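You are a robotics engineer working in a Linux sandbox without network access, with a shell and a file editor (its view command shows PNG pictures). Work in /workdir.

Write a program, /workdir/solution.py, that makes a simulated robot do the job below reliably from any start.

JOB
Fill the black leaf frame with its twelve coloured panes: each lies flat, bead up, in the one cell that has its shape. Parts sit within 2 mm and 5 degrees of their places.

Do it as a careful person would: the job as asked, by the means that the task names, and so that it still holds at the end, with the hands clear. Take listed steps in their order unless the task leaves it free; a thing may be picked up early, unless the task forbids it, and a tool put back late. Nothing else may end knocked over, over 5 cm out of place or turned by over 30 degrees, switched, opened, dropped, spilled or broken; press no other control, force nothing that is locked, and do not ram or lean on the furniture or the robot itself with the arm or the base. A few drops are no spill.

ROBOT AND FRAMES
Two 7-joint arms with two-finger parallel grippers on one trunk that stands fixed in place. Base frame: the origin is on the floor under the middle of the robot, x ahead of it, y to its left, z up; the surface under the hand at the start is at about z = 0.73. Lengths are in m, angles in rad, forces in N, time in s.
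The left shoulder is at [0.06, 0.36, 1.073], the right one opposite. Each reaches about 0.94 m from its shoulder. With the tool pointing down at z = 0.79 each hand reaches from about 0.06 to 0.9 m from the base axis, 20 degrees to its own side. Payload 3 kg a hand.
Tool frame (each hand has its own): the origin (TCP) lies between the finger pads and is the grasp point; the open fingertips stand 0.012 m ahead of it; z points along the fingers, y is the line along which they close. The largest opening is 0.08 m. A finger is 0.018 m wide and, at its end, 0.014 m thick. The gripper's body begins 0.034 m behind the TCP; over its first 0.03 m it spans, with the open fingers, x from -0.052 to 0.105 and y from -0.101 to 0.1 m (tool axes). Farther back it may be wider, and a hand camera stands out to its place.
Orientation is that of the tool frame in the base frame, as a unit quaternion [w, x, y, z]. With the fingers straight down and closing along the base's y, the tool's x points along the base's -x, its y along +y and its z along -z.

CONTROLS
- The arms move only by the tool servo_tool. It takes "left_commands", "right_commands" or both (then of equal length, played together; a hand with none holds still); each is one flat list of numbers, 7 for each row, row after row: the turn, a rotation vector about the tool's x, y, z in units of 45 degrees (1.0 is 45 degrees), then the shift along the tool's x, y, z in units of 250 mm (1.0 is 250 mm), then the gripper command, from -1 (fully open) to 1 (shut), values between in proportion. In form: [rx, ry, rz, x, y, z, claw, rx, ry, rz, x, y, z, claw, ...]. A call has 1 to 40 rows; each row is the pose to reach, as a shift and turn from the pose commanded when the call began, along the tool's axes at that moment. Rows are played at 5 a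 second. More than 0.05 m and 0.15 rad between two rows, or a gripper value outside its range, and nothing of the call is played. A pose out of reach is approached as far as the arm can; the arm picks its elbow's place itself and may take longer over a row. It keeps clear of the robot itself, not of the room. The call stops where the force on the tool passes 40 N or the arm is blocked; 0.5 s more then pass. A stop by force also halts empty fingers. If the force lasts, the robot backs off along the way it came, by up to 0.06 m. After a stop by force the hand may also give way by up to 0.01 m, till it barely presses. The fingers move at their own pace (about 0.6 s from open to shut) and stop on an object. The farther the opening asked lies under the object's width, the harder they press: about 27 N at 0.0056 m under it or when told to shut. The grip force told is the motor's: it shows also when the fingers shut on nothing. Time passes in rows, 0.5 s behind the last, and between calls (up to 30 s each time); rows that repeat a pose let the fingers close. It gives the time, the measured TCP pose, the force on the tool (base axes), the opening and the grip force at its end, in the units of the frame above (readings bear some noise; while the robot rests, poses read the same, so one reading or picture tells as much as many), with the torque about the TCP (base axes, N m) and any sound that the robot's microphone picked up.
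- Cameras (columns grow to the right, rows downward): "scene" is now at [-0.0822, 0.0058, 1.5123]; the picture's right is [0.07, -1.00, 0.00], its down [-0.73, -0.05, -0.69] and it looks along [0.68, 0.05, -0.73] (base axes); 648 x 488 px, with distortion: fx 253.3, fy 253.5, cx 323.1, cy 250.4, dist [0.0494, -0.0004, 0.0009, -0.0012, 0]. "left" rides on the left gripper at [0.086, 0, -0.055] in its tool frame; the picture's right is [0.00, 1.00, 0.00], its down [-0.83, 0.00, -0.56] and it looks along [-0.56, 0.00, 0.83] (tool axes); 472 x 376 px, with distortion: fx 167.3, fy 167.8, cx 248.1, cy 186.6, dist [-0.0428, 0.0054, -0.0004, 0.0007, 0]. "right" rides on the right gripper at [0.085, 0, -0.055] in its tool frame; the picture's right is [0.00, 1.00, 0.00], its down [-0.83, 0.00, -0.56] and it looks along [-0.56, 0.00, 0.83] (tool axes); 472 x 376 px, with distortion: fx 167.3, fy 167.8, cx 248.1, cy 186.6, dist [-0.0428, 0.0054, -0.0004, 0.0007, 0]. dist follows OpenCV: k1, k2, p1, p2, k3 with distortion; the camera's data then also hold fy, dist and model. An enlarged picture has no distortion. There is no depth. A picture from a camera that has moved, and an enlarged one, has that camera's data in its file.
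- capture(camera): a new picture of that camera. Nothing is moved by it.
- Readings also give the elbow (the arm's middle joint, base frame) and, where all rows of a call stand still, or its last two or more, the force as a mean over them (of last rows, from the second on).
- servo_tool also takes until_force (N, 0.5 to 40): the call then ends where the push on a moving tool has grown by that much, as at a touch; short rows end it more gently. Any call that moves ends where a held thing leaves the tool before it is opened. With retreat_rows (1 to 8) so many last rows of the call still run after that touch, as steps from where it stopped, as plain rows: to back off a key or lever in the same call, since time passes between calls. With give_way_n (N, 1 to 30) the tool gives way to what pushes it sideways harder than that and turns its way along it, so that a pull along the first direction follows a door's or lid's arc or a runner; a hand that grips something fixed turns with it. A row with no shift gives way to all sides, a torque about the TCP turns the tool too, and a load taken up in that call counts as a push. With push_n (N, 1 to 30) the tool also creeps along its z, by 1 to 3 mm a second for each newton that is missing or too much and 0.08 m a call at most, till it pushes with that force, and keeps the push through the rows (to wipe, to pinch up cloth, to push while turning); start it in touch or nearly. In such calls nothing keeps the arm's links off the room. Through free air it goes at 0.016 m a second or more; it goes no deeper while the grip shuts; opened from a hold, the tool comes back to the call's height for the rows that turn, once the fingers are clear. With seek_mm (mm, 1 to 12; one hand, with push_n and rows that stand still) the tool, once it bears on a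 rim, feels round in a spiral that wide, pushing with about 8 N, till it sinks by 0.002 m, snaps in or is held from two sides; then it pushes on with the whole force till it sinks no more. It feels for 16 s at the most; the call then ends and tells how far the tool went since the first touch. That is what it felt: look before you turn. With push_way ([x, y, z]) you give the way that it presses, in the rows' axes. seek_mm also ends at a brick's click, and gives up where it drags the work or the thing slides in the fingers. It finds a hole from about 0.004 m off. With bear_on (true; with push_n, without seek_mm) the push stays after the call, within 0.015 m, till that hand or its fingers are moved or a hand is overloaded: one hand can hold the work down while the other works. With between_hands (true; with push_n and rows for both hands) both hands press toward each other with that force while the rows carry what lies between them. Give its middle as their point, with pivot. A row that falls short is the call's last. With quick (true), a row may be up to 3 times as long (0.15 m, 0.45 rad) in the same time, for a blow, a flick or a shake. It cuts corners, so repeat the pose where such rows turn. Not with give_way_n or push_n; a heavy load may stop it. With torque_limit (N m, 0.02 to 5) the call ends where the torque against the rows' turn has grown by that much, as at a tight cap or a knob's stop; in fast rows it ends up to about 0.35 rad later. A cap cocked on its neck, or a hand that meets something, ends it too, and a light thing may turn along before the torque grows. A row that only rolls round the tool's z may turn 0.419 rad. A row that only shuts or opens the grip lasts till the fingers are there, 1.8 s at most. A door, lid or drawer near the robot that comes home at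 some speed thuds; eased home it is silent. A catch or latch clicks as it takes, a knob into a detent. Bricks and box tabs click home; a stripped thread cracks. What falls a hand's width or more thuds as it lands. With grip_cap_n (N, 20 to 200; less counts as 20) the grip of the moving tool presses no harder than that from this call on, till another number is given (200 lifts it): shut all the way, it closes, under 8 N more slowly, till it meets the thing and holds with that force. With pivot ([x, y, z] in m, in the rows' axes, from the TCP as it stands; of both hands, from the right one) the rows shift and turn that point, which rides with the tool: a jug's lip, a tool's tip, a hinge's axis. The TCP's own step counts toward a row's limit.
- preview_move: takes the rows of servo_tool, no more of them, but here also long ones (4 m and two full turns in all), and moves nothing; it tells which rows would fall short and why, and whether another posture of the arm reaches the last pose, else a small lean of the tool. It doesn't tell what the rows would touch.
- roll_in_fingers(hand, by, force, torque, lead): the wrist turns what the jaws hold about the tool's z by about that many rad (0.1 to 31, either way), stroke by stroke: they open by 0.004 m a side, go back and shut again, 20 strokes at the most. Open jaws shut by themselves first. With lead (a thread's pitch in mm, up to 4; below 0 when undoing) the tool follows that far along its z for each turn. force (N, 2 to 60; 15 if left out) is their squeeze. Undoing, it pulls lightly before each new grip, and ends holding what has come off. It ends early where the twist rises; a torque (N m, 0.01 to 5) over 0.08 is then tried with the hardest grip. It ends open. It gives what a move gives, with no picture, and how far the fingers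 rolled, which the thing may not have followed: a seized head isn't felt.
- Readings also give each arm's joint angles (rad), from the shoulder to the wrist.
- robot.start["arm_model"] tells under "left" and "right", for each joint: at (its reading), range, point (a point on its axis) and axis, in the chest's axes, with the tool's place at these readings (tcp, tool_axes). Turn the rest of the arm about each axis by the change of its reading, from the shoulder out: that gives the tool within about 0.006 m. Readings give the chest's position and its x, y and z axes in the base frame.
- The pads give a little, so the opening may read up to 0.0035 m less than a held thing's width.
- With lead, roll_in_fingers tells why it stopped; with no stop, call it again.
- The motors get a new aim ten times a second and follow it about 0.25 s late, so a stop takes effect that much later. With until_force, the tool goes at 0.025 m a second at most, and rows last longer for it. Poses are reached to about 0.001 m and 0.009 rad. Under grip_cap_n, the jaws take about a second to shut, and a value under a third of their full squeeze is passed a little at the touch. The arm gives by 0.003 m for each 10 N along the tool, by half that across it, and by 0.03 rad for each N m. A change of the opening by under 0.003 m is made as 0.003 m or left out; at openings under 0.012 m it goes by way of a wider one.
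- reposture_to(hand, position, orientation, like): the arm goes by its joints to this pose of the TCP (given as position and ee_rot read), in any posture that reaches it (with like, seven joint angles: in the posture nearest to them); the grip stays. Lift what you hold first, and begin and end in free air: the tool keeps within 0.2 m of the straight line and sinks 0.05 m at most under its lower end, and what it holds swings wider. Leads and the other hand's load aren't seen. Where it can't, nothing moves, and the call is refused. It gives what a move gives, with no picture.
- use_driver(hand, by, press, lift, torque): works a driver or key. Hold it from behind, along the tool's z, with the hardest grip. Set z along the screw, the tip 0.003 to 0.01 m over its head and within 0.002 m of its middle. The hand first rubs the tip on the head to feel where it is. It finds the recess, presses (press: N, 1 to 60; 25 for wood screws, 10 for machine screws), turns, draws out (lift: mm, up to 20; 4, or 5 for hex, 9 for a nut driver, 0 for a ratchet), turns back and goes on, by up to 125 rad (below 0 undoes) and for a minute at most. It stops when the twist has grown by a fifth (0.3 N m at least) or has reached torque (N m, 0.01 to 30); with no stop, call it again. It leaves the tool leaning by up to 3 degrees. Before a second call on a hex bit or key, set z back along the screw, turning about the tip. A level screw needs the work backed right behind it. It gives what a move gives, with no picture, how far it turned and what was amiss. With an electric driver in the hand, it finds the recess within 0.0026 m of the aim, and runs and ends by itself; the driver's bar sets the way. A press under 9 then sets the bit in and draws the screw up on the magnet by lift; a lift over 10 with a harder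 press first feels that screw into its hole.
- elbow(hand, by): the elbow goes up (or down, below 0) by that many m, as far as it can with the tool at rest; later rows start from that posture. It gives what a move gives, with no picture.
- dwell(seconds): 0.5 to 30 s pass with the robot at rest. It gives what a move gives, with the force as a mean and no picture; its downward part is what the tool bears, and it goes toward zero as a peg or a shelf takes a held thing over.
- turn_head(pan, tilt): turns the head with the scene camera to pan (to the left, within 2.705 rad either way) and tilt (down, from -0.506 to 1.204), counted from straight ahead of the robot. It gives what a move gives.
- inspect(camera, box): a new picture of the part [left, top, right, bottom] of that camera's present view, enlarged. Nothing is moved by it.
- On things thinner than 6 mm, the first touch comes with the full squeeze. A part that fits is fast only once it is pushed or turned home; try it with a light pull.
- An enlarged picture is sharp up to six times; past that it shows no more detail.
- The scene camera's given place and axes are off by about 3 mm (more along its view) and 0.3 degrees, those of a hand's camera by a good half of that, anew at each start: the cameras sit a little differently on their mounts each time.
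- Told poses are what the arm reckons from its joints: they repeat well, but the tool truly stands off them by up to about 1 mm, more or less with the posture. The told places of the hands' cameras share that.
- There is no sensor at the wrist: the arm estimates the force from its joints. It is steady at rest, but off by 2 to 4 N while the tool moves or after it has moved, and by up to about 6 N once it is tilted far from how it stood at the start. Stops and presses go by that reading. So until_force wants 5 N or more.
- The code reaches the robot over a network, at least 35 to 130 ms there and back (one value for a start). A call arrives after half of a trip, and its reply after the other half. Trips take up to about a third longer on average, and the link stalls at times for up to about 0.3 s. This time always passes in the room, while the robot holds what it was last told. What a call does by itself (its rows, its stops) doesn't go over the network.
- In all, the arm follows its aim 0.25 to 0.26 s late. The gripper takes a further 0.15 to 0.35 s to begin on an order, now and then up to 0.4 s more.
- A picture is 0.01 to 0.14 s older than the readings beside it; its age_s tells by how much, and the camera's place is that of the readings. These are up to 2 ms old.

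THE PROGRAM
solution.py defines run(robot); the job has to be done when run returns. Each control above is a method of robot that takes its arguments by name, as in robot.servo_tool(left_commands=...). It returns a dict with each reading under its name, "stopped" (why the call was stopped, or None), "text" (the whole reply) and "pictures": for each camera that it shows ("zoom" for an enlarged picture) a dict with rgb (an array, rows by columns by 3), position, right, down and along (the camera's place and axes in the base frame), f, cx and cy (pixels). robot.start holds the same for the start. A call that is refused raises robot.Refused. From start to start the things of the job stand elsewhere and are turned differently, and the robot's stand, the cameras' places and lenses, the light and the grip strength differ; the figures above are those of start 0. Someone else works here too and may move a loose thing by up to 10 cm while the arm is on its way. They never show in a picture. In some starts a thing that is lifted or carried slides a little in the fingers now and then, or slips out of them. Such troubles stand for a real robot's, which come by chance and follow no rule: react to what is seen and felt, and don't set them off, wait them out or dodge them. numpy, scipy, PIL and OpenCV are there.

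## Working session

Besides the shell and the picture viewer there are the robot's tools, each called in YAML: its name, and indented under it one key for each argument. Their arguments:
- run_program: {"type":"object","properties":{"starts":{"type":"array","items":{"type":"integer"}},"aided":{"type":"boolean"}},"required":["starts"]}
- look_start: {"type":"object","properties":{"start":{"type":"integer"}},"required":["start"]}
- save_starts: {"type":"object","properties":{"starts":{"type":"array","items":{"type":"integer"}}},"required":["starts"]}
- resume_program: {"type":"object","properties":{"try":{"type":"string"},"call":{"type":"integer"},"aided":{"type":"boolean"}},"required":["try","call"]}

Start 0 reads:
time: 0.0
left_position: [0.559, 0.1762, 1.035]
left_ee_rot: [0.001, 0.0, 1.0, 0.0]
left_force: [0.0, 0.0, 0.0]
left_ft_torque: [0.0, 0.0, 0.0]
left_width: 0.0801
left_gripper_force: 0.1
left_joint angles: [0.251, -0.009, 0.103, 2.178, 0.002, 0.972, 0.353]
left_elbow: [0.1351, 0.3321, 1.3899]
right_position: [0.476, -0.2295, 0.9889]
right_ee_rot: [0.0, 0.0, 1.0, 0.0]
right_force: [0.0, 0.0, 0.0]
right_ft_torque: [0.0, 0.0, 0.0]
right_width: 0.0801
right_gripper_force: 0.0
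right_joint angles: [0.185, -0.22, 0.119, 2.546, 0.037, 0.815, 0.278]
right_elbow: [0.0688, -0.3482, 1.3989]
chest position: [-0.0001, 0.0001, 1.0732]
chest axes: [[1.0, 0.0004, 0.0], [-0.0004, 1.0, 0.0], [0.0, 0.0, 1.0]]
head pan, tilt: [0.072, 0.815]
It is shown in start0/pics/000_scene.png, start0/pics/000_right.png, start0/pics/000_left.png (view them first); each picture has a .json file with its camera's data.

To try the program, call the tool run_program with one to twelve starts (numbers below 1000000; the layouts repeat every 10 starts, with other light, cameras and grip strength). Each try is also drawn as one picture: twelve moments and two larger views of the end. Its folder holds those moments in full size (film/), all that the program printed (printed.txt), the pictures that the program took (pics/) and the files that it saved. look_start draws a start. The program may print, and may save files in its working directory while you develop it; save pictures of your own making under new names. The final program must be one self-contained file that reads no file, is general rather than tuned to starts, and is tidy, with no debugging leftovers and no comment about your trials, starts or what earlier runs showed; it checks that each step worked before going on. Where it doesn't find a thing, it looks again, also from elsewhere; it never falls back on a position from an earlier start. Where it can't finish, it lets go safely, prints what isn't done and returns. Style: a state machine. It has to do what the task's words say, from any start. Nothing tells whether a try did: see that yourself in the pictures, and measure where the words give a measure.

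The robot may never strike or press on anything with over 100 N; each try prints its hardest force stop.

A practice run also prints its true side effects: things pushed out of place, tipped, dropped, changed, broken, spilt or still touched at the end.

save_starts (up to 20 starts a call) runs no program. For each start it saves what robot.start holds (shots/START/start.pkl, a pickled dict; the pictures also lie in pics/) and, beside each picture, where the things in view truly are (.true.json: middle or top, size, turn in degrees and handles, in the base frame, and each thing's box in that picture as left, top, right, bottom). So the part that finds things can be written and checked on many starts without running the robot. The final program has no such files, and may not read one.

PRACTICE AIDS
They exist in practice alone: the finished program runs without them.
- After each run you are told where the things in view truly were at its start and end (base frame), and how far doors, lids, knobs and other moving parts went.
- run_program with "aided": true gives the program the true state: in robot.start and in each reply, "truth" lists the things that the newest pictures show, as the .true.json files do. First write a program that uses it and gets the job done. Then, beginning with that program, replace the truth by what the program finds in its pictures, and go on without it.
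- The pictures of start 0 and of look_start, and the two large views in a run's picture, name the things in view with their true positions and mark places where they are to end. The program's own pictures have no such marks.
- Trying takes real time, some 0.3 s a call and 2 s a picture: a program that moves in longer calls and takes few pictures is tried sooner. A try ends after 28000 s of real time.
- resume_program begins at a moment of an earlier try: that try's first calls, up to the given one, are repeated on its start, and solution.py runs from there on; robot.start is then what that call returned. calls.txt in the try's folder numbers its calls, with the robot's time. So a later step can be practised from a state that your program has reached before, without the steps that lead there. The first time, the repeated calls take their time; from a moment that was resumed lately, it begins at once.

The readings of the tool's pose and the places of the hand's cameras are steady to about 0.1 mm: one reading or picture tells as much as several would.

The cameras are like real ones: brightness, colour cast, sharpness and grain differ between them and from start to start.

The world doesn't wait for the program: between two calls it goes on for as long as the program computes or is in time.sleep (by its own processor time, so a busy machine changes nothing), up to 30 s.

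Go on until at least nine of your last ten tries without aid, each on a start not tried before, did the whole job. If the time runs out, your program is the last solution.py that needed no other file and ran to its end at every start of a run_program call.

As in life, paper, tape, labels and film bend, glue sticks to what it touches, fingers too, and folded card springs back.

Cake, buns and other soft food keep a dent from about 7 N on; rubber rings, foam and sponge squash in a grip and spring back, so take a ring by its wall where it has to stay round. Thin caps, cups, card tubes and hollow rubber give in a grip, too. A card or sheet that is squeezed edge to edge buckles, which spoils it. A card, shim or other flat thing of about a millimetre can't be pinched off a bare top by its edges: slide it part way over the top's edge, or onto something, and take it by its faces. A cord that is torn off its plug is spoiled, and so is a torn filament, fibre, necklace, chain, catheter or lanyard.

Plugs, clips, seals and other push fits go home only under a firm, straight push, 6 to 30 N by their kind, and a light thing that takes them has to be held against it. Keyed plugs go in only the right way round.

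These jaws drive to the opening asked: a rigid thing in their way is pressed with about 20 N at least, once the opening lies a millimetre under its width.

```bash
cd /workdir; ls -laR . | head -50; cat start0/pics/*.json; nproc; python3 -c "import cv2, scipy, numpy; print(cv2.__version__, scipy.__version__, numpy.__version__)"
```

```text
.:
total 16
drwxr-xr-x  4 agent agent 4096 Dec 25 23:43 .
drwxr-xr-x 22 root  root  4096 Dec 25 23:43 ..
drwxr-xr-x  2 agent agent 4096 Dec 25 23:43 pics
drwxr-xr-x  3 agent agent 4096 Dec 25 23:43 start0

./pics:
total 8
drwxr-xr-x 2 agent agent 4096 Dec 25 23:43 .
drwxr-xr-x 4 agent agent 4096 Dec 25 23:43 ..

./start0:
total 12
drwxr-xr-x 3 agent agent 4096 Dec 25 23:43 .
drwxr-xr-x 4 agent agent 4096 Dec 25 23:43 ..
drwxr-xr-x 2 agent agent 4096 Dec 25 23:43 pics

./start0/pics:
total 960
drwxr-xr-x 2 agent agent   4096 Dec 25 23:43 .
drwxr-xr-x 3 agent agent   4096 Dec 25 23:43 ..
-rw-r--r-- 1 agent agent    276 Jan  1  1970 000_left.json
-rw-r--r-- 1 agent agent 230673 Jan  1  1970 000_left.png
-rw-r--r-- 1 agent agent    269 Jan  1  1970 000_right.json
-rw-r--r-- 1 agent agent 253490 Jan  1  1970 000_right.png
-rw-r--r-- 1 agent agent    277 Jan  1  1970 000_scene.json
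-rw-r--r-- 1 agent agent 472007 Jan  1  1970 000_scene.png
{"position": [0.4745, 0.1756, 1.0892], "right": [-0.0009, 1.0, -0.0011], "down": [0.8266, 0.0013, 0.5628], "along": [0.5628, -0.0004, -0.8266], "f": 167.3, "cx": 248.1, "cy": 186.6, "fy": 167.8, "dist": [-0.0428, 0.0054, -0.0004, 0.0007, 0], "model": "radial", "age_s": 0.114}{"position": [0.3919, -0.2307, 1.0433], "right": [-0.0003, 1.0, 0.0], "down": [0.827, 0.0002, 0.5623], "along": [0.5623, 0.0002, -0.827], "f": 167.3, "cx": 248.1, "cy": 186.6, "fy": 167.8, "dist": [-0.0428, 0.0054, -0.0004, 0.0007, 0], "model": "radial", "age_s": 0.11}{"position": [-0.0822, 0.0058, 1.5123], "right": [0.0713, -0.9975, 0.0], "down": [-0.7264, -0.052, -0.6854], "along": [0.6836, 0.0489, -0.7282], "f": 253.3, "cx": 323.1, "cy": 250.4, "fy": 253.5, "dist": [0.0494, -0.0004, 0.0009, -0.0012, 0], "model": "radial", "age_s": 0.104}2
4.12.0 1.16.1 2.3.5
```

View /workdir/start0/pics/000_scene.png

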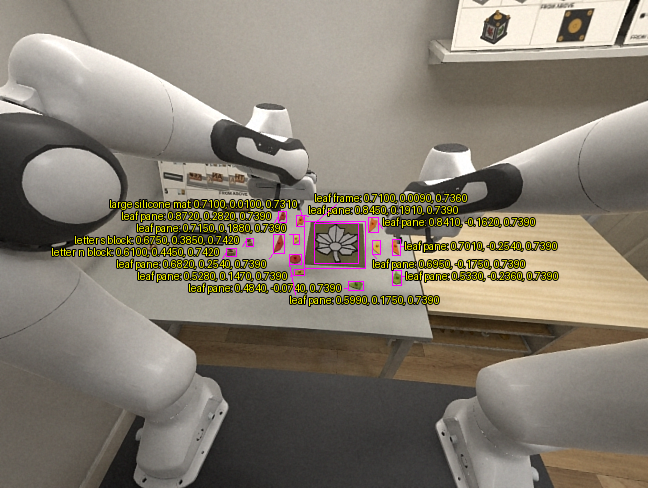

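View /workdir/start0/pics/000_right.png

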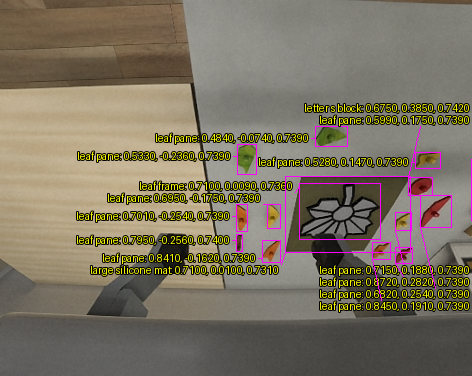

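View /workdir/start0/pics/000_left.png

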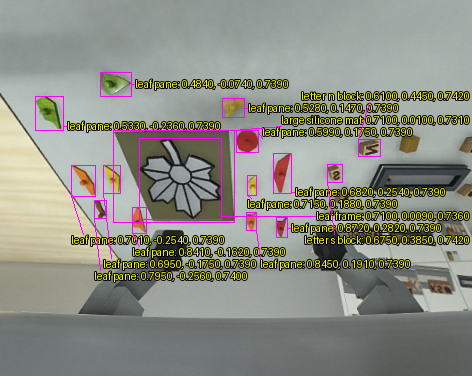

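save_starts:
  starts: [0,1,2,3,4,5,6,7,8,9,10,11,12,13,14,15,16,17,18,19]

```text
shots/0: start.pkl, pics/000_scene.true.json, pics/000_right.true.json, pics/000_left.true.json
shots/1: start.pkl, pics/000_scene.true.json, pics/000_right.true.json, pics/000_left.true.json
shots/2: start.pkl, pics/000_scene.true.json, pics/000_right.true.json, pics/000_left.true.json
shots/3: start.pkl, pics/000_scene.true.json, pics/000_right.true.json, pics/000_left.true.json
shots/4: start.pkl, pics/000_scene.true.json, pics/000_right.true.json, pics/000_left.true.json
shots/5: start.pkl, pics/000_scene.true.json, pics/000_right.true.json, pics/000_left.true.json
shots/6: start.pkl, pics/000_scene.true.json, pics/000_right.true.json, pics/000_left.true.json
shots/7: start.pkl, pics/000_scene.true.json, pics/000_right.true.json, pics/000_left.true.json
shots/8: start.pkl, pics/000_scene.true.json, pics/000_right.true.json, pics/000_left.true.json
shots/9: start.pkl, pics/000_scene.true.json, pics/000_right.true.json, pics/000_left.true.json
shots/10: start.pkl, pics/000_scene.true.json, pics/000_right.true.json, pics/000_left.true.json
shots/11: start.pkl, pics/000_scene.true.json, pics/000_right.true.json, pics/000_left.true.json
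shots/12: start.pkl, pics/000_scene.true.json, pics/000_right.true.json, pics/000_left.true.json
shots/13: start.pkl, pics/000_scene.true.json, pics/000_right.true.json, pics/000_left.true.json
shots/14: start.pkl, pics/000_scene.true.json, pics/000_right.true.json, pics/000_left.true.json
shots/15: start.pkl, pics/000_scene.true.json, pics/000_right.true.json, pics/000_left.true.json
shots/16: start.pkl, pics/000_scene.true.json, pics/000_right.true.json, pics/000_left.true.json
shots/17: start.pkl, pics/000_scene.true.json, pics/000_right.true.json, pics/000_left.true.json
shots/18: start.pkl, pics/000_scene.true.json, pics/000_right.true.json, pics/000_left.true.json
shots/19: start.pkl, pics/000_scene.true.json, pics/000_right.true.json, pics/000_left.true.json
```

```bash
cd /workdir; cat shots/0/pics/000_scene.true.json; echo; python3 -c "
import pickle
d=pickle.load(open('shots/0/start.pkl','rb'))
for k,v in d.items():
    if k=='pictures':
        for c,p in v.items(): print(c,{kk:(vv.shape if hasattr(vv,'shape') else vv) for kk,vv in p.items()})
    else: print(k,':',v)
"; ls shots/0/pics
```

```text
{"time_s": 0.0, "things": [{"name": "leaf pane", "centre": [0.533, -0.236, 0.739], "size": [0.064, 0.036, 0.019], "yaw": -11.0, "tilt": 0, "foot_top_z": [0.73, 0.749], "box": [392, 270, 401, 285]}, {"name": "leaf pane", "centre": [0.715, 0.188, 0.739], "size": [0.058, 0.027, 0.019], "yaw": -173.0, "tilt": 0, "foot_top_z": [0.73, 0.749], "box": [293, 234, 299, 244]}, {"name": "leaf pane", "centre": [0.701, -0.254, 0.739], "size": [0.068, 0.065, 0.019], "yaw": 141.0, "tilt": 0, "foot_top_z": [0.73, 0.749], "box": [392, 239, 400, 255]}, {"name": "leaf pane", "centre": [0.872, 0.282, 0.739], "size": [0.067, 0.064, 0.019], "yaw": 135.0, "tilt": 0, "foot_top_z": [0.73,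 0.749], "box": [278, 211, 286, 222]}, {"name": "leaf pane", "centre": [0.841, -0.162, 0.739], "size": [0.034, 0.105, 0.019], "yaw": -102.0, "tilt": 0, "foot_top_z": [0.73, 0.749], "box": [368, 217, 378, 232]}, {"name": "leaf pane", "centre": [0.682, 0.254, 0.739], "size": [0.032, 0.11, 0.019], "yaw": 85.0, "tilt": 0, "foot_top_z": [0.73, 0.749], "box": [273, 234, 284, 253]}, {"name": "leaf pane", "centre": [0.695, -0.175, 0.739], "size": [0.065, 0.055, 0.019], "yaw": 38.0, "tilt": 0, "foot_top_z": [0.73, 0.749], "box": [372, 240, 380, 254]}, {"name": "leaf pane", "centre": [0.845, 0.191, 0.739], "size": [0.063, 0.055, 0.019], "yaw": 32.0, "tilt": 0, "foot_top_z": [0.73, 0.749], "box": [296, 215, 304, 226]}, {"name": "leaf pane", "centre": [0.528, 0.147, 0.739], "size": [0.045, 0.029, 0.019], "yaw": 112.0, "tilt": 0, "foot_top_z": [0.73, 0.749], "box": [294, 269, 304, 275]}, {"name": "leaf pane", "centre": [0.484, -0.074, 0.739], "size": [0.058, 0.037, 0.019], "yaw": -82.0, "tilt": 0, "foot_top_z": [0.73, 0.749], "box": [348, 281, 363, 290]}, {"name": "leaf pane", "centre": [0.599, 0.175, 0.739], "size": [0.048, 0.048, 0.019], "yaw": 68.0, "tilt": 0, "foot_top_z": [0.73, 0.749], "box": [289, 254, 301, 264]}, {"name": "leaf pane", "centre": [0.795, -0.256, 0.74], "size": [0.025, 0.056, 0.019], "yaw": 71.0, "tilt": 0, "foot_top_z": [0.73, 0.749]}, {"name": "leaf frame", "centre": [0.71, 0.009, 0.736], "size": [0.193, 0.239, 0.007], "yaw": -90.0, "tilt": 0, "foot_top_z": [0.732, 0.739], "box": [314, 223, 358, 263]}, {"name": "large silicone mat", "centre": [0.71, 0.01, 0.731], "size": [0.25, 0.27, 0.002], "yaw": -90.0, "tilt": 0, "foot_top_z": [0.73, 0.732], "box": [304, 221, 365, 268]}, {"name": "letter s block", "centre": [0.675, 0.385, 0.742], "size": [0.02, 0.032, 0.023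], "yaw": -65.0, "tilt": 0, "foot_top_z": [0.73, 0.753], "box": [246, 238, 253, 246]}, {"name": "letter n block", "centre": [0.61, 0.445, 0.742], "size": [0.024, 0.032, 0.023], "yaw": -165.0, "tilt": 0, "foot_top_z": [0.73, 0.753], "box": [226, 248, 236, 256]}]}
stopped : None
text : time: 0.0
left_position: [0.559, 0.1762, 1.035]
left_ee_rot: [0.001, 0.0, 1.0, 0.0]
left_force: [0.0, 0.0, 0.0]
left_ft_torque: [0.0, 0.0, 0.0]
left_width: 0.0801
left_gripper_force: 0.1
left_joint angles: [0.251, -0.009, 0.103, 2.178, 0.002, 0.972, 0.353]
left_elbow: [0.1351, 0.3321, 1.3899]
right_position: [0.476, -0.2295, 0.9889]
right_ee_rot: [0.0, 0.0, 1.0, 0.0]
right_force: [0.0, 0.0, 0.0]
right_ft_torque: [0.0, 0.0, 0.0]
right_width: 0.0801
right_gripper_force: 0.0
right_joint angles: [0.185, -0.22, 0.119, 2.546, 0.037, 0.815, 0.278]
right_elbow: [0.0688, -0.3482, 1.3989]
chest position: [-0.0001, 0.0001, 1.0732]
chest axes: [[1.0, 0.0004, 0.0], [-0.0004, 1.0, 0.0], [0.0, 0.0, 1.0]]
head pan, tilt: [0.072, 0.815]
time : 0.0
left_position : [0.559, 0.1762, 1.035]
left_ee_rot : [0.001, 0.0, 1.0, 0.0]
left_force : [0.0, 0.0, 0.0]
left_ft_torque : [0.0, 0.0, 0.0]
left_width : 0.0801
left_gripper_force : 0.1
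left_joint angles : [0.251, -0.009, 0.103, 2.178, 0.002, 0.972, 0.353]
left_elbow : [0.1351, 0.3321, 1.3899]
right_position : [0.476, -0.2295, 0.9889]
right_ee_rot : [0.0, 0.0, 1.0, 0.0]
right_force : [0.0, 0.0, 0.0]
right_ft_torque : [0.0, 0.0, 0.0]
right_width : 0.0801
right_gripper_force : 0.0
right_joint angles : [0.185, -0.22, 0.119, 2.546, 0.037, 0.815, 0.278]
right_elbow : [0.0688, -0.3482, 1.3989]
chest position : [-0.0001, 0.0001, 1.0732]
chest axes : [[1.0, 0.0004, 0.0], [-0.0004, 1.0, 0.0], [0.0, 0.0, 1.0]]
head pan, tilt : [0.072, 0.815]
scene {'position': (3,), 'right': (3,), 'down': (3,), 'along': (3,), 'f': 253.3, 'cx': 323.1, 'cy': 250.4, 'fy': 253.5, 'dist': (5,), 'model': 'radial', 'age_s': 0.104, 'rgb': (488, 648, 3)}
right {'position': (3,), 'right': (3,), 'down': (3,), 'along': (3,), 'f': 167.3, 'cx': 248.1, 'cy': 186.6, 'fy': 167.8, 'dist': (5,), 'model': 'radial', 'age_s': 0.11, 'rgb': (376, 472, 3)}
left {'position': (3,), 'right': (3,), 'down': (3,), 'along': (3,), 'f': 167.3, 'cx': 248.1, 'cy': 186.6, 'fy': 167.8, 'dist': (5,), 'model': 'radial', 'age_s': 0.114, 'rgb': (376, 472, 3)}
arm_model : {'left': {'at': [0.25063, -0.0089, 0.10228, 2.1773, 0.0014, 0.97215, 0.35256], 'range': [[-2.86234, 2.86234], [-1.72788, 1.72788], [-2.86234, 2.86234], [0.10472, 3.03687], [-2.86234, 2.86234], [-0.57596, 3.12414], [-3.64774, 2.07694]], 'point': [[0.06, 0.36, 0.0], [0.06, 0.36, 0.0], [0.0573, 0.3607, 0.316], [0.1347, 0.3322, 0.3167], [0.4761, 0.2065, 0.1689], [0.4761, 0.2065, 0.1689], [0.5588, 0.1761, 0.062]], 'axis': [[0.0, 0.0, -1.0], [0.2481, 0.9687, 0.0], [0.0087, -0.0022, -1.0], [0.3457, 0.9383, 0.0009], [-0.7759, 0.2853, 0.5627], [0.345, 0.9386, -0.0002], [-0.001, 0.0006, 1.0]], 'slides': [False, False, False, False, False, False, False], 'tcp': [0.5589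, 0.176, -0.038], 'tool_axes': [[-1.0, -0.0003, -0.001], [-0.0003, 1.0, -0.0006], [0.001, -0.0006, -1.0]]}, 'right': {'at': [0.18431, -0.22044, 0.11938, 2.54574, 0.03613, 0.81489, 0.27663], 'range': [[-2.86234, 2.86234], [-1.72788, 1.72788], [-2.86234, 2.86234], [0.10472, 3.03687], [-2.86234, 2.86234], [-0.57596, 3.12414], [-3.64774, 2.07694]], 'point': [[0.06, -0.36, 0.0], [0.06, -0.36, 0.0], [-0.0079, -0.3727, 0.3084], [0.0689, -0.3483, 0.3263], [0.3913, -0.2538, 0.1229], [0.3913, -0.2538, 0.1229], [0.476, -0.2298, 0.0159]], 'axis': [[0.0, 0.0, 1.0], [-0.1833, 0.983, 0.0], [-0.2149, -0.0401, 0.9758], [-0.2963, 0.9547, -0.026], [0.7001, 0.1986, -0.6858], [-0.2727, 0.9621, 0.0002], [0.0001, 0.0002, -1.0]], 'slides': [False, False, False, False, False, False, False], 'tcp': [0.476, -0.2298, -0.0841], 'tool_axes': [[-1.0, 0.0004, -0.0001], [0.0004, 1.0, 0.0002], [0.0001, 0.0002, -1.0]]}}
000_left.json
000_left.png
000_left.true.json
000_right.json
000_right.png
000_right.true.json
000_scene.json
000_scene.png
000_scene.true.json
```

```bash
cd /workdir; python3 -c "
import json,pickle
for s in range(20):
    th={}
    for c in ['scene','left','right']:
        for t in json.load(open(f'shots/{s}/pics/000_{c}.true.json'))['things']:
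            th[(t['name'],tuple(t['centre']))]=t
    d=pickle.load(open(f'shots/{s}/start.pkl','rb'))
    print('---',s,d['left_position'],d['right_position'],d['chest position'],d['head pan, tilt'], d['left_ee_rot'])
    if s<11:
      for t in th.values(): print('  ',t['name'],t['centre'],t['size'],t['yaw'],t['tilt'])
"
python3 -c "
from PIL import Image
W=Image.new('RGB',(648*3,488*4))
for s in range(12):
    W.paste(Image.open(f'/workdir/shots/{s}/pics/000_scene.png'),((s%3)*648,(s//3)*488))
W.save('/workdir/m.png')
"
```

```text
--- 0 [0.559, 0.1762, 1.035] [0.476, -0.2295, 0.9889] [-0.0001, 0.0001, 1.0732] [0.072, 0.815] [0.001, 0.0, 1.0, 0.0]
   leaf pane [0.533, -0.236, 0.739] [0.064, 0.036, 0.019] -11.0 0
   leaf pane [0.715, 0.188, 0.739] [0.058, 0.027, 0.019] -173.0 0
   leaf pane [0.701, -0.254, 0.739] [0.068, 0.065, 0.019] 141.0 0
   leaf pane [0.872, 0.282, 0.739] [0.067, 0.064, 0.019] 135.0 0
   leaf pane [0.841, -0.162, 0.739] [0.034, 0.105, 0.019] -102.0 0
   leaf pane [0.682, 0.254, 0.739] [0.032, 0.11, 0.019] 85.0 0
   leaf pane [0.695, -0.175, 0.739] [0.065, 0.055, 0.019] 38.0 0
   leaf pane [0.845, 0.191, 0.739] [0.063, 0.055, 0.019] 32.0 0
   leaf pane [0.528, 0.147, 0.739] [0.045, 0.029, 0.019] 112.0 0
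   leaf pane [0.484, -0.074, 0.739] [0.058, 0.037, 0.019] -82.0 0
   leaf pane [0.599, 0.175, 0.739] [0.048, 0.048, 0.019] 68.0 0
   leaf pane [0.795, -0.256, 0.74] [0.025, 0.056, 0.019] 71.0 0
   leaf frame [0.71, 0.009, 0.736] [0.193, 0.239, 0.007] -90.0 0
   large silicone mat [0.71, 0.01, 0.731] [0.25, 0.27, 0.002] -90.0 0
   letter s block [0.675, 0.385, 0.742] [0.02, 0.032, 0.023] -65.0 0
   letter n block [0.61, 0.445, 0.742] [0.024, 0.032, 0.023] -165.0 0
--- 1 [0.6665, 0.2033, 0.9958] [0.5672, -0.3255, 1.0313] [-0.0001, 0.0, 1.0729] [0.058, 0.817] [0.0, 0.0, 1.0, 0.0]
   leaf pane [0.491, -0.153, 0.739] [0.064, 0.036, 0.019] 5.0 0
   leaf pane [0.667, 0.217, 0.739] [0.058, 0.027, 0.019] -163.0 0
   leaf pane [0.702, -0.253, 0.739] [0.068, 0.065, 0.019] 144.0 0
   leaf pane [0.91, 0.139, 0.739] [0.067, 0.064, 0.019] 147.0 0
   leaf pane [0.821, -0.159, 0.739] [0.034, 0.105, 0.019] -87.0 0
   leaf pane [0.698, 0.28, 0.739] [0.032, 0.11, 0.019] 96.0 0
   leaf pane [0.69, -0.174, 0.739] [0.065, 0.055, 0.019] 39.0 0
   leaf pane [0.822, 0.199, 0.739] [0.063, 0.055, 0.019] 43.0 0
   leaf pane [0.568, 0.255, 0.739] [0.045, 0.029, 0.019] 103.0 0
   leaf pane [0.586, -0.174, 0.739] [0.058, 0.037, 0.019] -96.0 0
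   leaf pane [0.556, 0.172, 0.739] [0.048, 0.048, 0.019] 73.0 0
   leaf pane [0.855, -0.244, 0.74] [0.025, 0.056, 0.019] 73.0 0
   letter s block [0.675, 0.385, 0.742] [0.02, 0.032, 0.023] -65.0 0
   leaf frame [0.71, 0.009, 0.736] [0.193, 0.239, 0.007] -90.0 0
   large silicone mat [0.71, 0.01, 0.731] [0.25, 0.27, 0.002] -90.0 0
   letter a block [0.75, 0.43, 0.742] [0.026, 0.032, 0.023] 80.0 0
--- 2 [0.6232, 0.1624, 1.0488] [0.4981, -0.2612, 1.0181] [-0.0001, -0.0, 1.0729] [0.12, 0.803] [0.0, -0.001, 1.0, 0.0]
   leaf pane [0.533, -0.208, 0.739] [0.064, 0.036, 0.019] 1.0 0
   leaf pane [0.69, 0.244, 0.739] [0.058, 0.027, 0.019] 160.0 0
   leaf pane [0.655, -0.203, 0.739] [0.068, 0.065, 0.019] 144.0 0
   leaf pane [0.896, 0.24, 0.739] [0.067, 0.064, 0.019] 155.0 0
   leaf pane [0.779, -0.12, 0.739] [0.034, 0.105, 0.019] -86.0 0
   leaf pane [0.651, 0.327, 0.739] [0.032, 0.11, 0.019] 68.0 0
   leaf pane [0.645, -0.125, 0.739] [0.065, 0.055, 0.019] 38.0 0
   leaf pane [0.787, 0.257, 0.739] [0.063, 0.055, 0.019] 55.0 0
   leaf pane [0.484, 0.232, 0.739] [0.045, 0.029, 0.019] 116.0 0
   leaf pane [0.543, -0.12, 0.739] [0.058, 0.037, 0.019] -105.0 0
   leaf pane [0.453, 0.101, 0.739] [0.048, 0.048, 0.019] 108.0 0
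   leaf pane [0.835, -0.189, 0.74] [0.025, 0.056, 0.019] 112.0 0
   leaf frame [0.66, 0.059, 0.736] [0.193, 0.239, 0.007] -90.0 0
   large silicone mat [0.66, 0.06, 0.731] [0.25, 0.27, 0.002] -90.0 0
   letter s block [0.625, 0.435, 0.742] [0.02, 0.032, 0.023] -65.0 0
   letter a block [0.7, 0.48, 0.742] [0.026, 0.032, 0.023] 80.0 0
--- 3 [0.553, 0.1854, 1.0428] [0.5652, -0.2977, 0.9734] [0.0, -0.0001, 1.0731] [0.154, 0.805] [-0.001, 0.0, 1.0, 0.0]
   leaf pane [0.498, -0.204, 0.739] [0.064, 0.036, 0.019] 7.0 0
   leaf pane [0.674, 0.261, 0.739] [0.058, 0.027, 0.019] -139.0 0
   leaf pane [0.652, -0.204, 0.739] [0.068, 0.065, 0.019] 144.0 0
   leaf pane [0.902, 0.277, 0.739] [0.067, 0.064, 0.019] 160.0 0
   leaf pane [0.774, -0.136, 0.739] [0.034, 0.105, 0.019] -95.0 0
   leaf pane [0.63, 0.339, 0.739] [0.032, 0.11, 0.019] 104.0 0
   leaf pane [0.645, -0.126, 0.739] [0.065, 0.055, 0.019] 38.0 0
   leaf pane [0.896, 0.125, 0.739] [0.063, 0.055, 0.019] 22.0 0
   leaf pane [0.508, 0.334, 0.739] [0.045, 0.029, 0.019] 117.0 0
   leaf pane [0.467, 0.006, 0.739] [0.058, 0.037, 0.019] -127.0 0
   leaf pane [0.487, 0.209, 0.739] [0.048, 0.048, 0.019] 80.0 0
   leaf pane [0.75, -0.23, 0.74] [0.025, 0.056, 0.019] 91.0 0
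   leaf frame [0.66, 0.058, 0.736] [0.193, 0.239, 0.007] -90.0 0
   large silicone mat [0.66, 0.06, 0.731] [0.25, 0.27, 0.002] -90.0 0
   letter s block [0.625, 0.435, 0.742] [0.02, 0.032, 0.023] -65.0 0
   letter n block [0.56, 0.495, 0.742] [0.024, 0.032, 0.023] -165.0 0
--- 4 [0.578, 0.2922, 1.0501] [0.6196, -0.2107, 1.0684] [-0.0, 0.0001, 1.0731] [0.01, 0.84] [-0.001, -0.001, 1.0, 0.0]
   leaf pane [0.545, -0.195, 0.739] [0.064, 0.036, 0.019] -17.0 0
   leaf pane [0.686, 0.238, 0.739] [0.058, 0.027, 0.019] -169.0 0
   leaf pane [0.652, -0.203, 0.739] [0.068, 0.065, 0.019] 144.0 0
   leaf pane [0.887, 0.238, 0.739] [0.067, 0.064, 0.019] 122.0 0
   leaf pane [0.878, -0.043, 0.739] [0.034, 0.105, 0.019] -93.0 0
   leaf pane [0.629, 0.309, 0.739] [0.032, 0.11, 0.019] 81.0 0
   leaf pane [0.645, -0.125, 0.739] [0.065, 0.055, 0.019] 38.0 0
   leaf pane [0.777, 0.278, 0.739] [0.063, 0.055, 0.019] 49.0 0
   leaf pane [0.517, 0.289, 0.739] [0.045, 0.029, 0.019] 113.0 0
   leaf pane [0.434, -0.056, 0.739] [0.058, 0.037, 0.019] -76.0 0
   leaf pane [0.474, 0.193, 0.739] [0.048, 0.048, 0.019] 54.0 0
   leaf pane [0.756, -0.174, 0.74] [0.025, 0.056, 0.019] 120.0 0
   letter s block [0.625, 0.435, 0.742] [0.02, 0.032, 0.023] -65.0 0
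   letter n block [0.56, 0.495, 0.742] [0.024, 0.032, 0.023] -165.0 0
   letter a block [0.7, 0.48, 0.742] [0.026, 0.032, 0.023] 80.0 0
   leaf frame [0.66, 0.059, 0.736] [0.193, 0.239, 0.007] -90.0 0
--- 5 [0.6213, 0.3121, 1.0441] [0.5157, -0.2066, 1.0365] [0.0, 0.0001, 1.0729] [0.15, 0.846] [0.0, 0.0, 1.0, 0.0]
   leaf pane [0.452, -0.172, 0.739] [0.064, 0.036, 0.019] -10.0 0
   leaf pane [0.654, 0.228, 0.739] [0.058, 0.027, 0.019] -156.0 0
   leaf pane [0.652, -0.204, 0.739] [0.068, 0.065, 0.019] 144.0 0
   leaf pane [0.897, 0.254, 0.739] [0.067, 0.064, 0.019] 164.0 0
   leaf pane [0.825, -0.112, 0.739] [0.034, 0.105, 0.019] -80.0 0
   leaf pane [0.655, 0.322, 0.739] [0.032, 0.11, 0.019] 113.0 0
   leaf pane [0.645, -0.126, 0.739] [0.065, 0.055, 0.019] 38.0 0
   leaf pane [0.786, 0.281, 0.739] [0.063, 0.055, 0.019] 40.0 0
   leaf pane [0.548, 0.328, 0.739] [0.045, 0.029, 0.019] 66.0 0
   leaf pane [0.538, -0.119, 0.739] [0.058, 0.037, 0.019] -102.0 0
   leaf pane [0.525, 0.228, 0.739] [0.048, 0.048, 0.019] 77.0 0
   leaf pane [0.801, -0.185, 0.74] [0.025, 0.056, 0.019] 92.0 0
   letter s block [0.625, 0.435, 0.742] [0.02, 0.032, 0.023] -65.0 0
   letter a block [0.7, 0.48, 0.742] [0.026, 0.032, 0.023] 80.0 0
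   letter n block [0.56, 0.495, 0.742] [0.024, 0.032, 0.023] -165.0 0
   leaf frame [0.66, 0.058, 0.736] [0.193, 0.239, 0.007] -90.0 0
--- 6 [0.595, 0.1627, 0.978] [0.53, -0.2092, 0.9785] [-0.0001, -0.0, 1.0729] [-0.026, 0.845] [0.001, -0.001, 1.0, 0.0]
   leaf pane [0.588, -0.239, 0.739] [0.064, 0.036, 0.019] 0.0 0
   leaf pane [0.659, 0.23, 0.739] [0.058, 0.027, 0.019] -145.0 0
   leaf pane [0.702, -0.253, 0.739] [0.068, 0.065, 0.019] 144.0 0
   leaf pane [0.808, 0.285, 0.739] [0.067, 0.064, 0.019] 151.0 0
   leaf pane [0.85, -0.161, 0.739] [0.034, 0.105, 0.019] -94.0 0
   leaf pane [0.692, 0.309, 0.739] [0.032, 0.11, 0.019] 91.0 0
   leaf pane [0.709, -0.174, 0.739] [0.065, 0.055, 0.019] 37.0 0
   leaf pane [0.863, 0.191, 0.739] [0.063, 0.055, 0.019] 30.0 0
   leaf pane [0.544, 0.24, 0.739] [0.045, 0.029, 0.019] 109.0 0
   leaf pane [0.537, -0.122, 0.739] [0.058, 0.037, 0.019] -87.0 0
   leaf pane [0.473, 0.069, 0.739] [0.048, 0.048, 0.019] 104.0 0
   leaf pane [0.884, -0.235, 0.74] [0.025, 0.056, 0.019] 108.0 0
   leaf frame [0.71, 0.009, 0.736] [0.193, 0.239, 0.007] -90.0 0
   large silicone mat [0.71, 0.01, 0.731] [0.25, 0.27, 0.002] -90.0 0
   letter s block [0.675, 0.385, 0.742] [0.02, 0.032, 0.023] -65.0 0
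   letter n block [0.61, 0.445, 0.742] [0.024, 0.032, 0.023] -165.0 0
--- 7 [0.6393, 0.2563, 0.9907] [0.519, -0.3041, 1.0123] [-0.0, 0.0, 1.0731] [-0.042, 0.82] [0.0, 0.0, 1.0, 0.0]
   leaf pane [0.558, -0.264, 0.739] [0.064, 0.036, 0.019] -3.0 0
   leaf pane [0.701, 0.185, 0.739] [0.058, 0.027, 0.019] -160.0 0
   leaf pane [0.727, -0.258, 0.739] [0.068, 0.065, 0.019] 144.0 0
   leaf pane [0.876, 0.303, 0.739] [0.067, 0.064, 0.019] 108.0 0
   leaf pane [0.829, -0.157, 0.739] [0.034, 0.105, 0.019] -98.0 0
   leaf pane [0.696, 0.29, 0.739] [0.032, 0.11, 0.019] 79.0 0
   leaf pane [0.687, -0.174, 0.739] [0.065, 0.055, 0.019] 39.0 0
   leaf pane [0.822, 0.196, 0.739] [0.063, 0.055, 0.019] 31.0 0
   leaf pane [0.522, 0.19, 0.739] [0.045, 0.029, 0.019] 123.0 0
   leaf pane [0.505, -0.089, 0.739] [0.058, 0.037, 0.019] -123.0 0
   leaf pane [0.502, 0.087, 0.739] [0.048, 0.048, 0.019] 49.0 0
   leaf pane [0.922, -0.219, 0.74] [0.025, 0.056, 0.019] 102.0 0
   letter s block [0.675, 0.385, 0.742] [0.02, 0.032, 0.023] -65.0 0
   letter n block [0.61, 0.445, 0.742] [0.024, 0.032, 0.023] -165.0 0
   letter a block [0.75, 0.43, 0.742] [0.026, 0.032, 0.023] 80.0 0
   leaf frame [0.71, 0.009, 0.736] [0.193, 0.239, 0.007] -90.0 0
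--- 8 [0.6018, 0.2726, 0.9714] [0.5328, -0.2075, 1.0057] [0.0001, 0.0, 1.0731] [-0.077, 0.848] [0.0, -0.001, 1.0, 0.0]
   leaf pane [0.494, -0.155, 0.739] [0.064, 0.036, 0.019] 4.0 0
   leaf pane [0.736, 0.18, 0.739] [0.058, 0.027, 0.019] -172.0 0
   leaf pane [0.702, -0.253, 0.739] [0.068, 0.065, 0.019] 144.0 0
   leaf pane [0.821, 0.279, 0.739] [0.067, 0.064, 0.019] 154.0 0
   leaf pane [0.866, -0.154, 0.739] [0.034, 0.105, 0.019] -87.0 0
   leaf pane [0.692, 0.258, 0.739] [0.032, 0.11, 0.019] 97.0 0
   leaf pane [0.695, -0.175, 0.739] [0.065, 0.055, 0.019] 38.0 0
   leaf pane [0.83, 0.194, 0.739] [0.063, 0.055, 0.019] 35.0 0
   leaf pane [0.514, 0.254, 0.739] [0.045, 0.029, 0.019] 79.0 0
   leaf pane [0.519, -0.029, 0.739] [0.058, 0.037, 0.019] -129.0 0
   leaf pane [0.489, 0.112, 0.739] [0.048, 0.048, 0.019] 47.0 0
   leaf pane [0.921, -0.227, 0.74] [0.025, 0.056, 0.019] 111.0 0
   letter s block [0.675, 0.385, 0.742] [0.02, 0.032, 0.023] -65.0 0
   letter n block [0.61, 0.445, 0.742] [0.024, 0.032, 0.023] -165.0 0
   letter a block [0.75, 0.43, 0.742] [0.026, 0.032, 0.023] 80.0 0
   brass lock [0.6, 0.535, 0.741] [0.022, 0.032, 0.022] -75.0 0
--- 9 [0.6129, 0.2354, 1.0072] [0.5891, -0.3563, 1.0644] [0.0001, -0.0003, 1.0728] [-0.016, 0.801] [0.0, -0.001, 1.0, 0.0]
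   leaf pane [0.514, -0.142, 0.739] [0.064, 0.036, 0.019] 30.0 0
   leaf pane [0.698, 0.209, 0.739] [0.058, 0.027, 0.019] -151.0 0
   leaf pane [0.702, -0.253, 0.739] [0.068, 0.065, 0.019] 144.0 0
   leaf pane [0.913, 0.184, 0.739] [0.067, 0.064, 0.019] 132.0 0
   leaf pane [0.891, -0.161, 0.739] [0.034, 0.105, 0.019] -78.0 0
   leaf pane [0.711, 0.279, 0.739] [0.032, 0.11, 0.019] 87.0 0
   leaf pane [0.694, -0.173, 0.739] [0.065, 0.055, 0.019] 37.0 0
   leaf pane [0.826, 0.222, 0.739] [0.063, 0.055, 0.019] 33.0 0
   leaf pane [0.531, 0.259, 0.739] [0.045, 0.029, 0.019] 124.0 0
   leaf pane [0.603, -0.188, 0.739] [0.058, 0.037, 0.019] -85.0 0
   leaf pane [0.506, 0.092, 0.739] [0.048, 0.048, 0.019] 58.0 0
   leaf pane [0.836, -0.27, 0.74] [0.025, 0.056, 0.019] 86.0 0
   letter s block [0.675, 0.385, 0.742] [0.02, 0.032, 0.023] -65.0 0
   letter n block [0.61, 0.445, 0.742] [0.024, 0.032, 0.023] -165.0 0
   letter a block [0.75, 0.43, 0.742] [0.026, 0.032, 0.023] 80.0 0
   leaf frame [0.71, 0.009, 0.736] [0.193, 0.239, 0.007] -90.0 0
--- 10 [0.5246, 0.214, 1.0215] [0.54, -0.3145, 1.0134] [0.0001, -0.0, 1.073] [-0.079, 0.846] [0.0, 0.0, 1.0, 0.0]
   leaf pane [0.533, -0.236, 0.739] [0.064, 0.036, 0.019] -11.0 0
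   leaf pane [0.716, 0.188, 0.739] [0.058, 0.027, 0.019] -173.0 0
   leaf pane [0.701, -0.255, 0.739] [0.068, 0.065, 0.019] 141.0 0
   leaf pane [0.872, 0.282, 0.739] [0.067, 0.064, 0.019] 135.0 0
   leaf pane [0.84, -0.162, 0.739] [0.034, 0.105, 0.019] -102.0 0
   leaf pane [0.682, 0.254, 0.739] [0.032, 0.11, 0.019] 85.0 0
   leaf pane [0.695, -0.176, 0.739] [0.065, 0.055, 0.019] 38.0 0
   leaf pane [0.845, 0.191, 0.739] [0.063, 0.055, 0.019] 32.0 0
   leaf pane [0.528, 0.147, 0.739] [0.045, 0.029, 0.019] 112.0 0
   leaf pane [0.484, -0.074, 0.739] [0.058, 0.037, 0.019] -82.0 0
   leaf pane [0.6, 0.174, 0.739] [0.048, 0.048, 0.019] 68.0 0
   leaf pane [0.794, -0.256, 0.74] [0.025, 0.056, 0.019] 71.0 0
   letter s block [0.675, 0.385, 0.742] [0.02, 0.032, 0.023] -65.0 0
   letter n block [0.61, 0.445, 0.742] [0.024, 0.032, 0.023] -165.0 0
   leaf frame [0.71, 0.008, 0.736] [0.193, 0.239, 0.007] -90.0 0
   large silicone mat [0.71, 0.01, 0.731] [0.25, 0.27, 0.002] -90.0 0
--- 11 [0.4894, 0.1738, 0.9876] [0.5012, -0.2515, 1.0665] [-0.0002, 0.0001, 1.0732] [-0.026, 0.792] [0.0, 0.0, 1.0, 0.0]
--- 12 [0.5192, 0.1808, 1.0706] [0.4712, -0.2213, 1.0076] [-0.0, 0.0001, 1.0731] [0.017, 0.789] [0.0, 0.002, 1.0, 0.0]
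--- 13 [0.5895, 0.2576, 1.0467] [0.5575, -0.2146, 0.9793] [0.0001, -0.0001, 1.0729] [0.176, 0.829] [0.0, 0.0, 1.0, 0.0]
--- 14 [0.5155, 0.2338, 1.0579] [0.4899, -0.2288, 0.9743] [-0.0001, -0.0001, 1.0732] [0.024, 0.824] [0.0, 0.0, 1.0, 0.0]
--- 15 [0.5762, 0.204, 1.015] [0.4977, -0.1801, 1.0062] [0.0001, -0.0, 1.0731] [0.049, 0.82] [0.0, 0.0, 1.0, 0.0]
--- 16 [0.5544, 0.1729, 1.0253] [0.5073, -0.2519, 1.0668] [0.0001, -0.0001, 1.0729] [-0.017, 0.845] [0.0, -0.001, 1.0, 0.0]
--- 17 [0.6015, 0.2118, 1.0556] [0.5487, -0.2125, 1.0357] [-0.0, -0.0001, 1.0728] [-0.005, 0.81] [-0.001, -0.001, 1.0, 0.0]
--- 18 [0.5471, 0.204, 1.0528] [0.5531, -0.2492, 1.0299] [0.0001, 0.0, 1.073] [-0.065, 0.838] [0.001, -0.001, 1.0, -0.001]
--- 19 [0.6502, 0.1582, 1.0131] [0.4844, -0.2606, 0.9953] [0.0001, -0.0001, 1.0732] [-0.017, 0.791] [0.0, 0.0, 1.0, 0.0]
```

View /workdir/m.png

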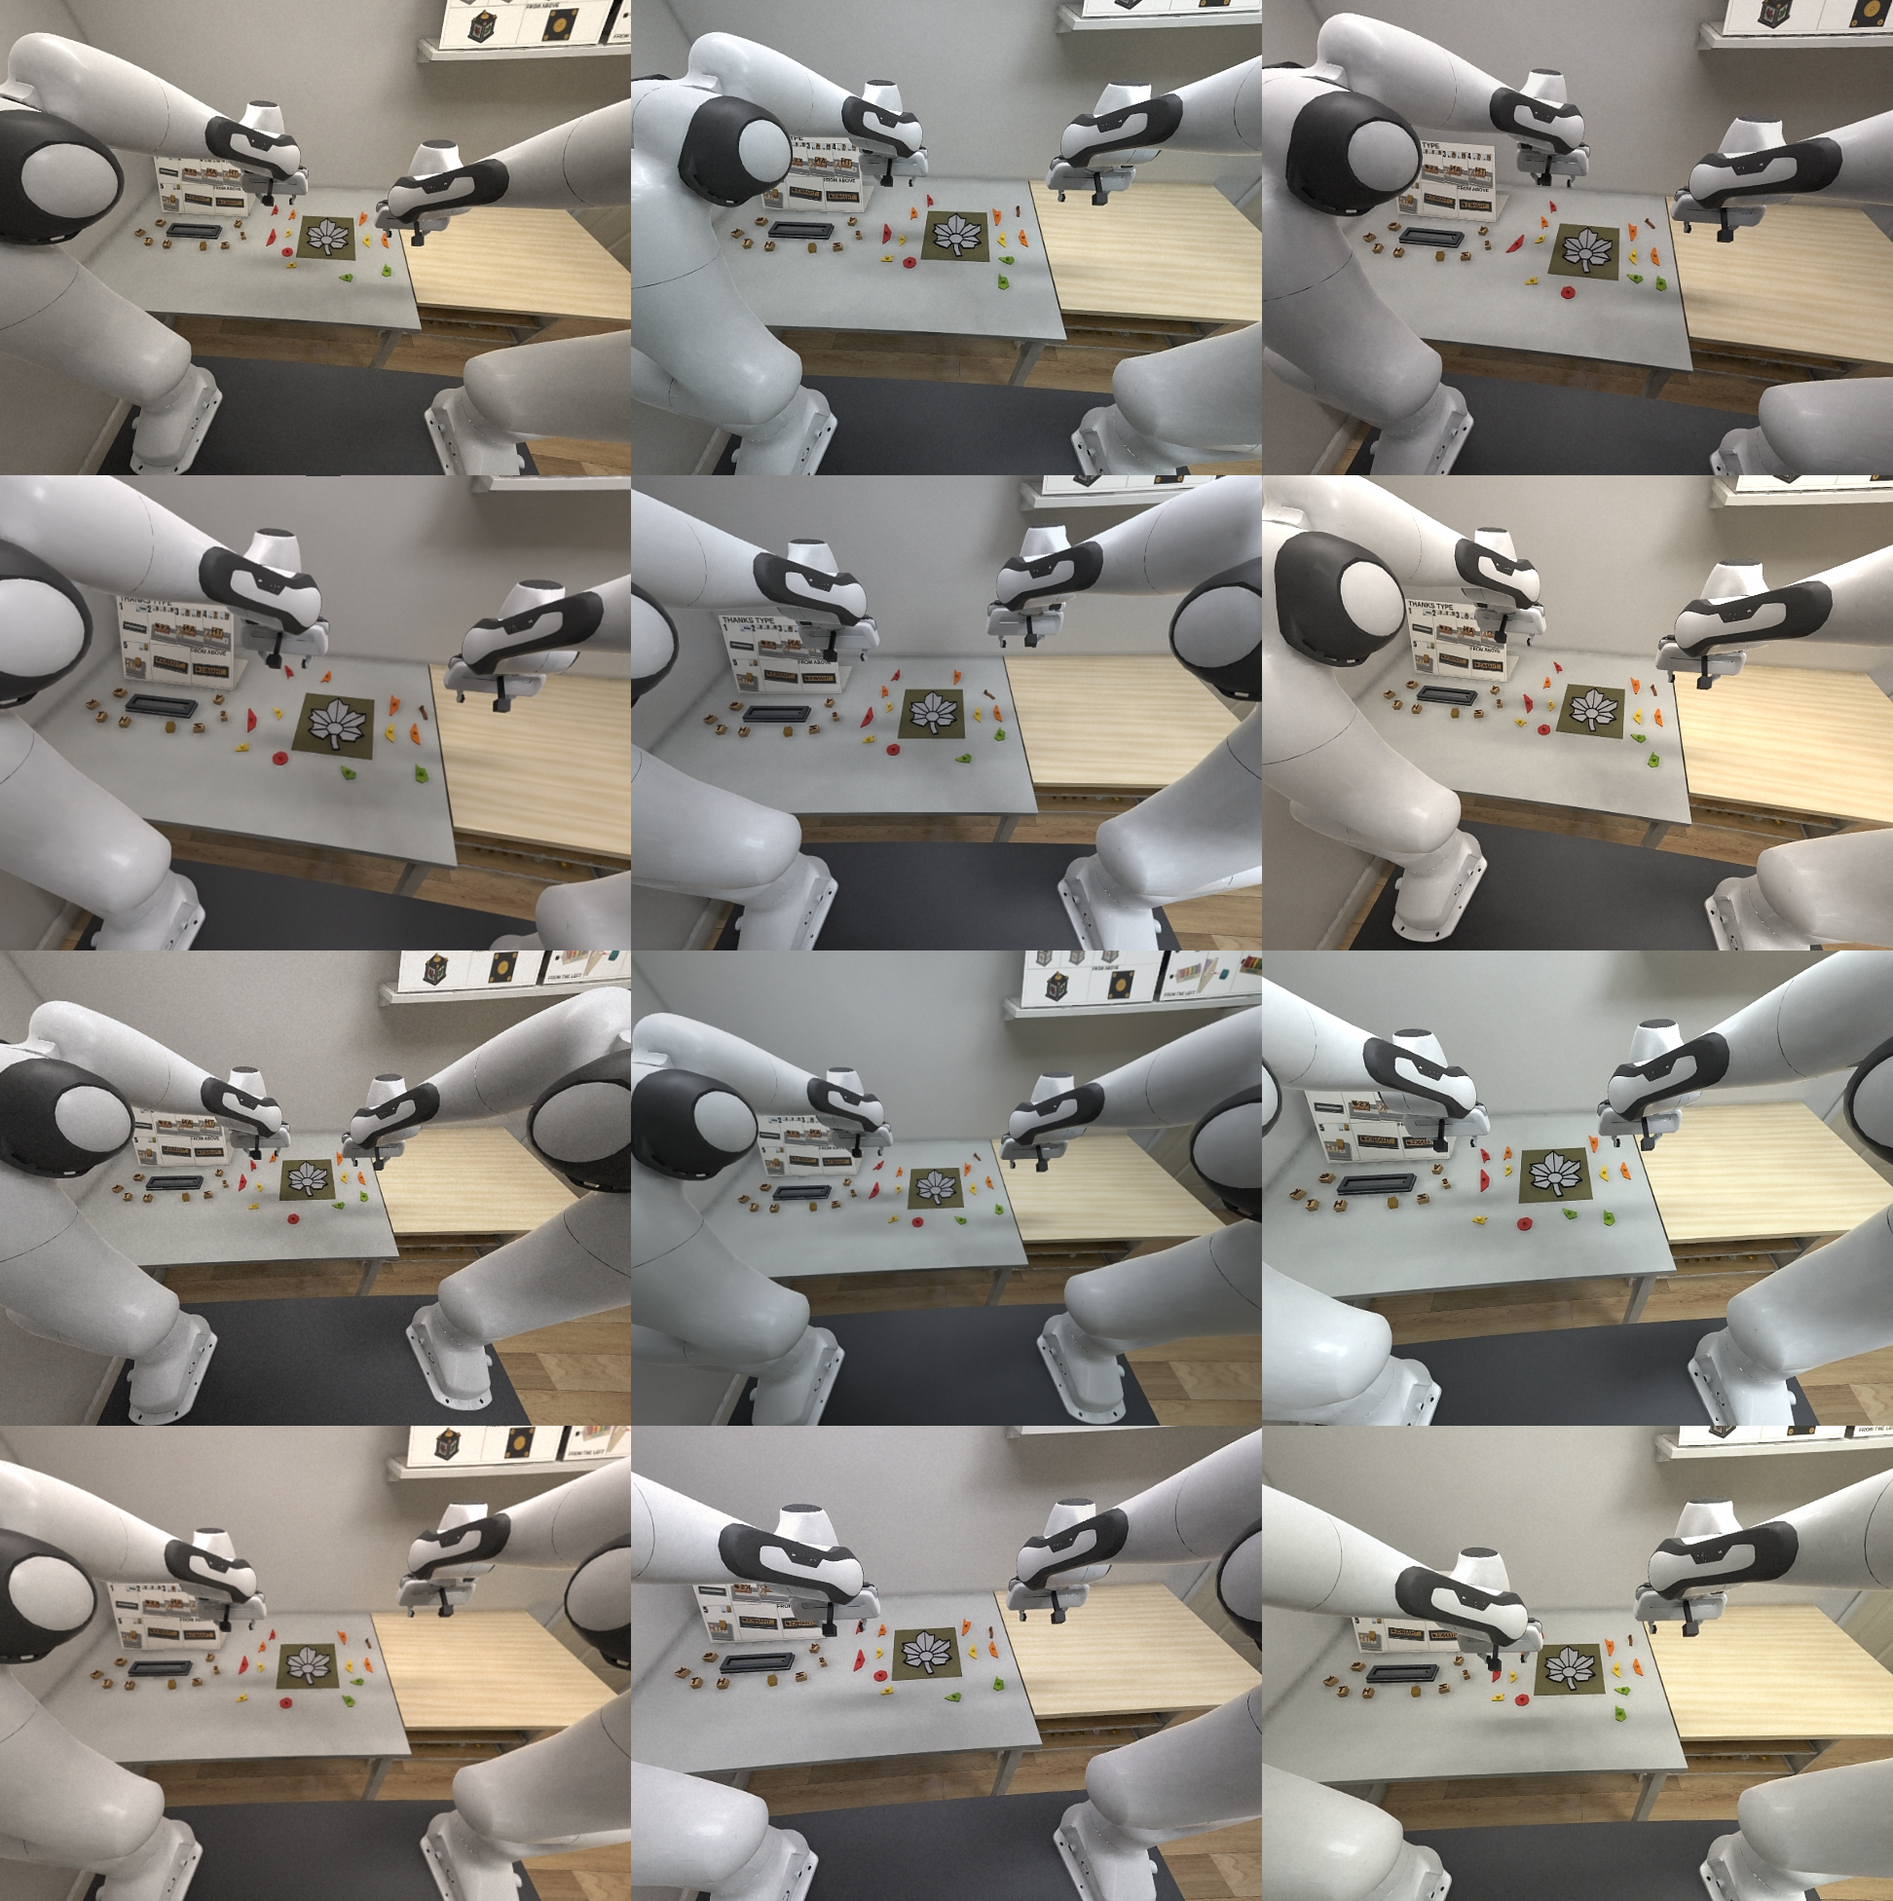

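```bash
cd /workdir; cat > lib0.py <<'EOF'
import numpy as np, pickle, math, time
from scipy.spatial.transform import Rotation as Rot
def qR(q): return Rot.from_quat([q[1],q[2],q[3],q[0]]).as_matrix()
DOWN=np.diag([-1.,1,-1])
def down(yaw=0,pitch=0): return Rot.from_euler('z',yaw).as_matrix()@Rot.from_euler('y',pitch).as_matrix()@DOWN
class Arm:
    def __init__(s,robot,name):
        s.r=robot;s.n=name;s.p=np.array(robot.start[name+'_position']);s.R=qR(robot.start[name+'_ee_rot']);s.g=-1
    def go(s,p,R,g=None,step=0.03,ang=0.12,hold=1,**kw):
        p=np.array(p,float)
        if g is None:g=s.g
        d=s.R.T@(p-s.p);rv=Rot.from_matrix(s.R.T@R).as_rotvec()
        n=max(1,int(np.ceil(max(np.linalg.norm(d)/step,np.linalg.norm(rv)/ang))))
        rows=[]
        for i in list(range(1,n+1))+[n]*hold:
            rows+=list(rv*i/n/(np.pi/4))+list(d*i/n/0.25)+[g]
        o=s.r.servo_tool(**{s.n+'_commands':[float(x) for x in rows]},**kw)
        s.p=p;s.R=R;s.g=g
        m=np.array(o[s.n+'_position']);mR=qR(o[s.n+'_ee_rot'])
        print(s.n,'t',o['time'],'go',p.round(4),'err',((m-p)*1000).round(1),'rot',Rot.from_matrix(mR@R.T).as_rotvec().round(4),o['stopped'],o[s.n+'_force'],o[s.n+'_width'],list(o.get('pictures',{}).keys()))
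        return o
EOF
cat lib0.py > solution.py; cat >> solution.py <<'EOF'
def run(robot):
    print([m for m in dir(robot) if not m.startswith('__')])
    L=Arm(robot,'left');Rr=Arm(robot,'right')
    o=robot.inspect(camera='scene',box=[270,200,410,305])
    print(o['text']); print({k:(v if k!='rgb' else v.shape) for k,v in o['pictures']['zoom'].items()})
    o=L.go([0.72,0.01,0.86],down())
    print(o['text'])
    o=robot.capture(camera='left');print(o['text'])
    for box in ([100,40,400,280],[130,60,250,180],[200,120,280,200],[0,0,472,376]):
        o=robot.inspect(camera='left',box=box)
        print({k:(v if k!='rgb' else v.shape) for k,v in o['pictures']['zoom'].items()})
    o=L.go([0.70,0.22,0.80],down())
    robot.capture(camera='left')
    o=robot.inspect(camera='left',box=[100,40,400,280])
    o=L.go([0.72,0.01,0.88],down(0,0.59))
    robot.capture(camera='left')
    o=robot.inspect(camera='left',box=[100,40,400,330])
EOF
```

```text
(no output)
```

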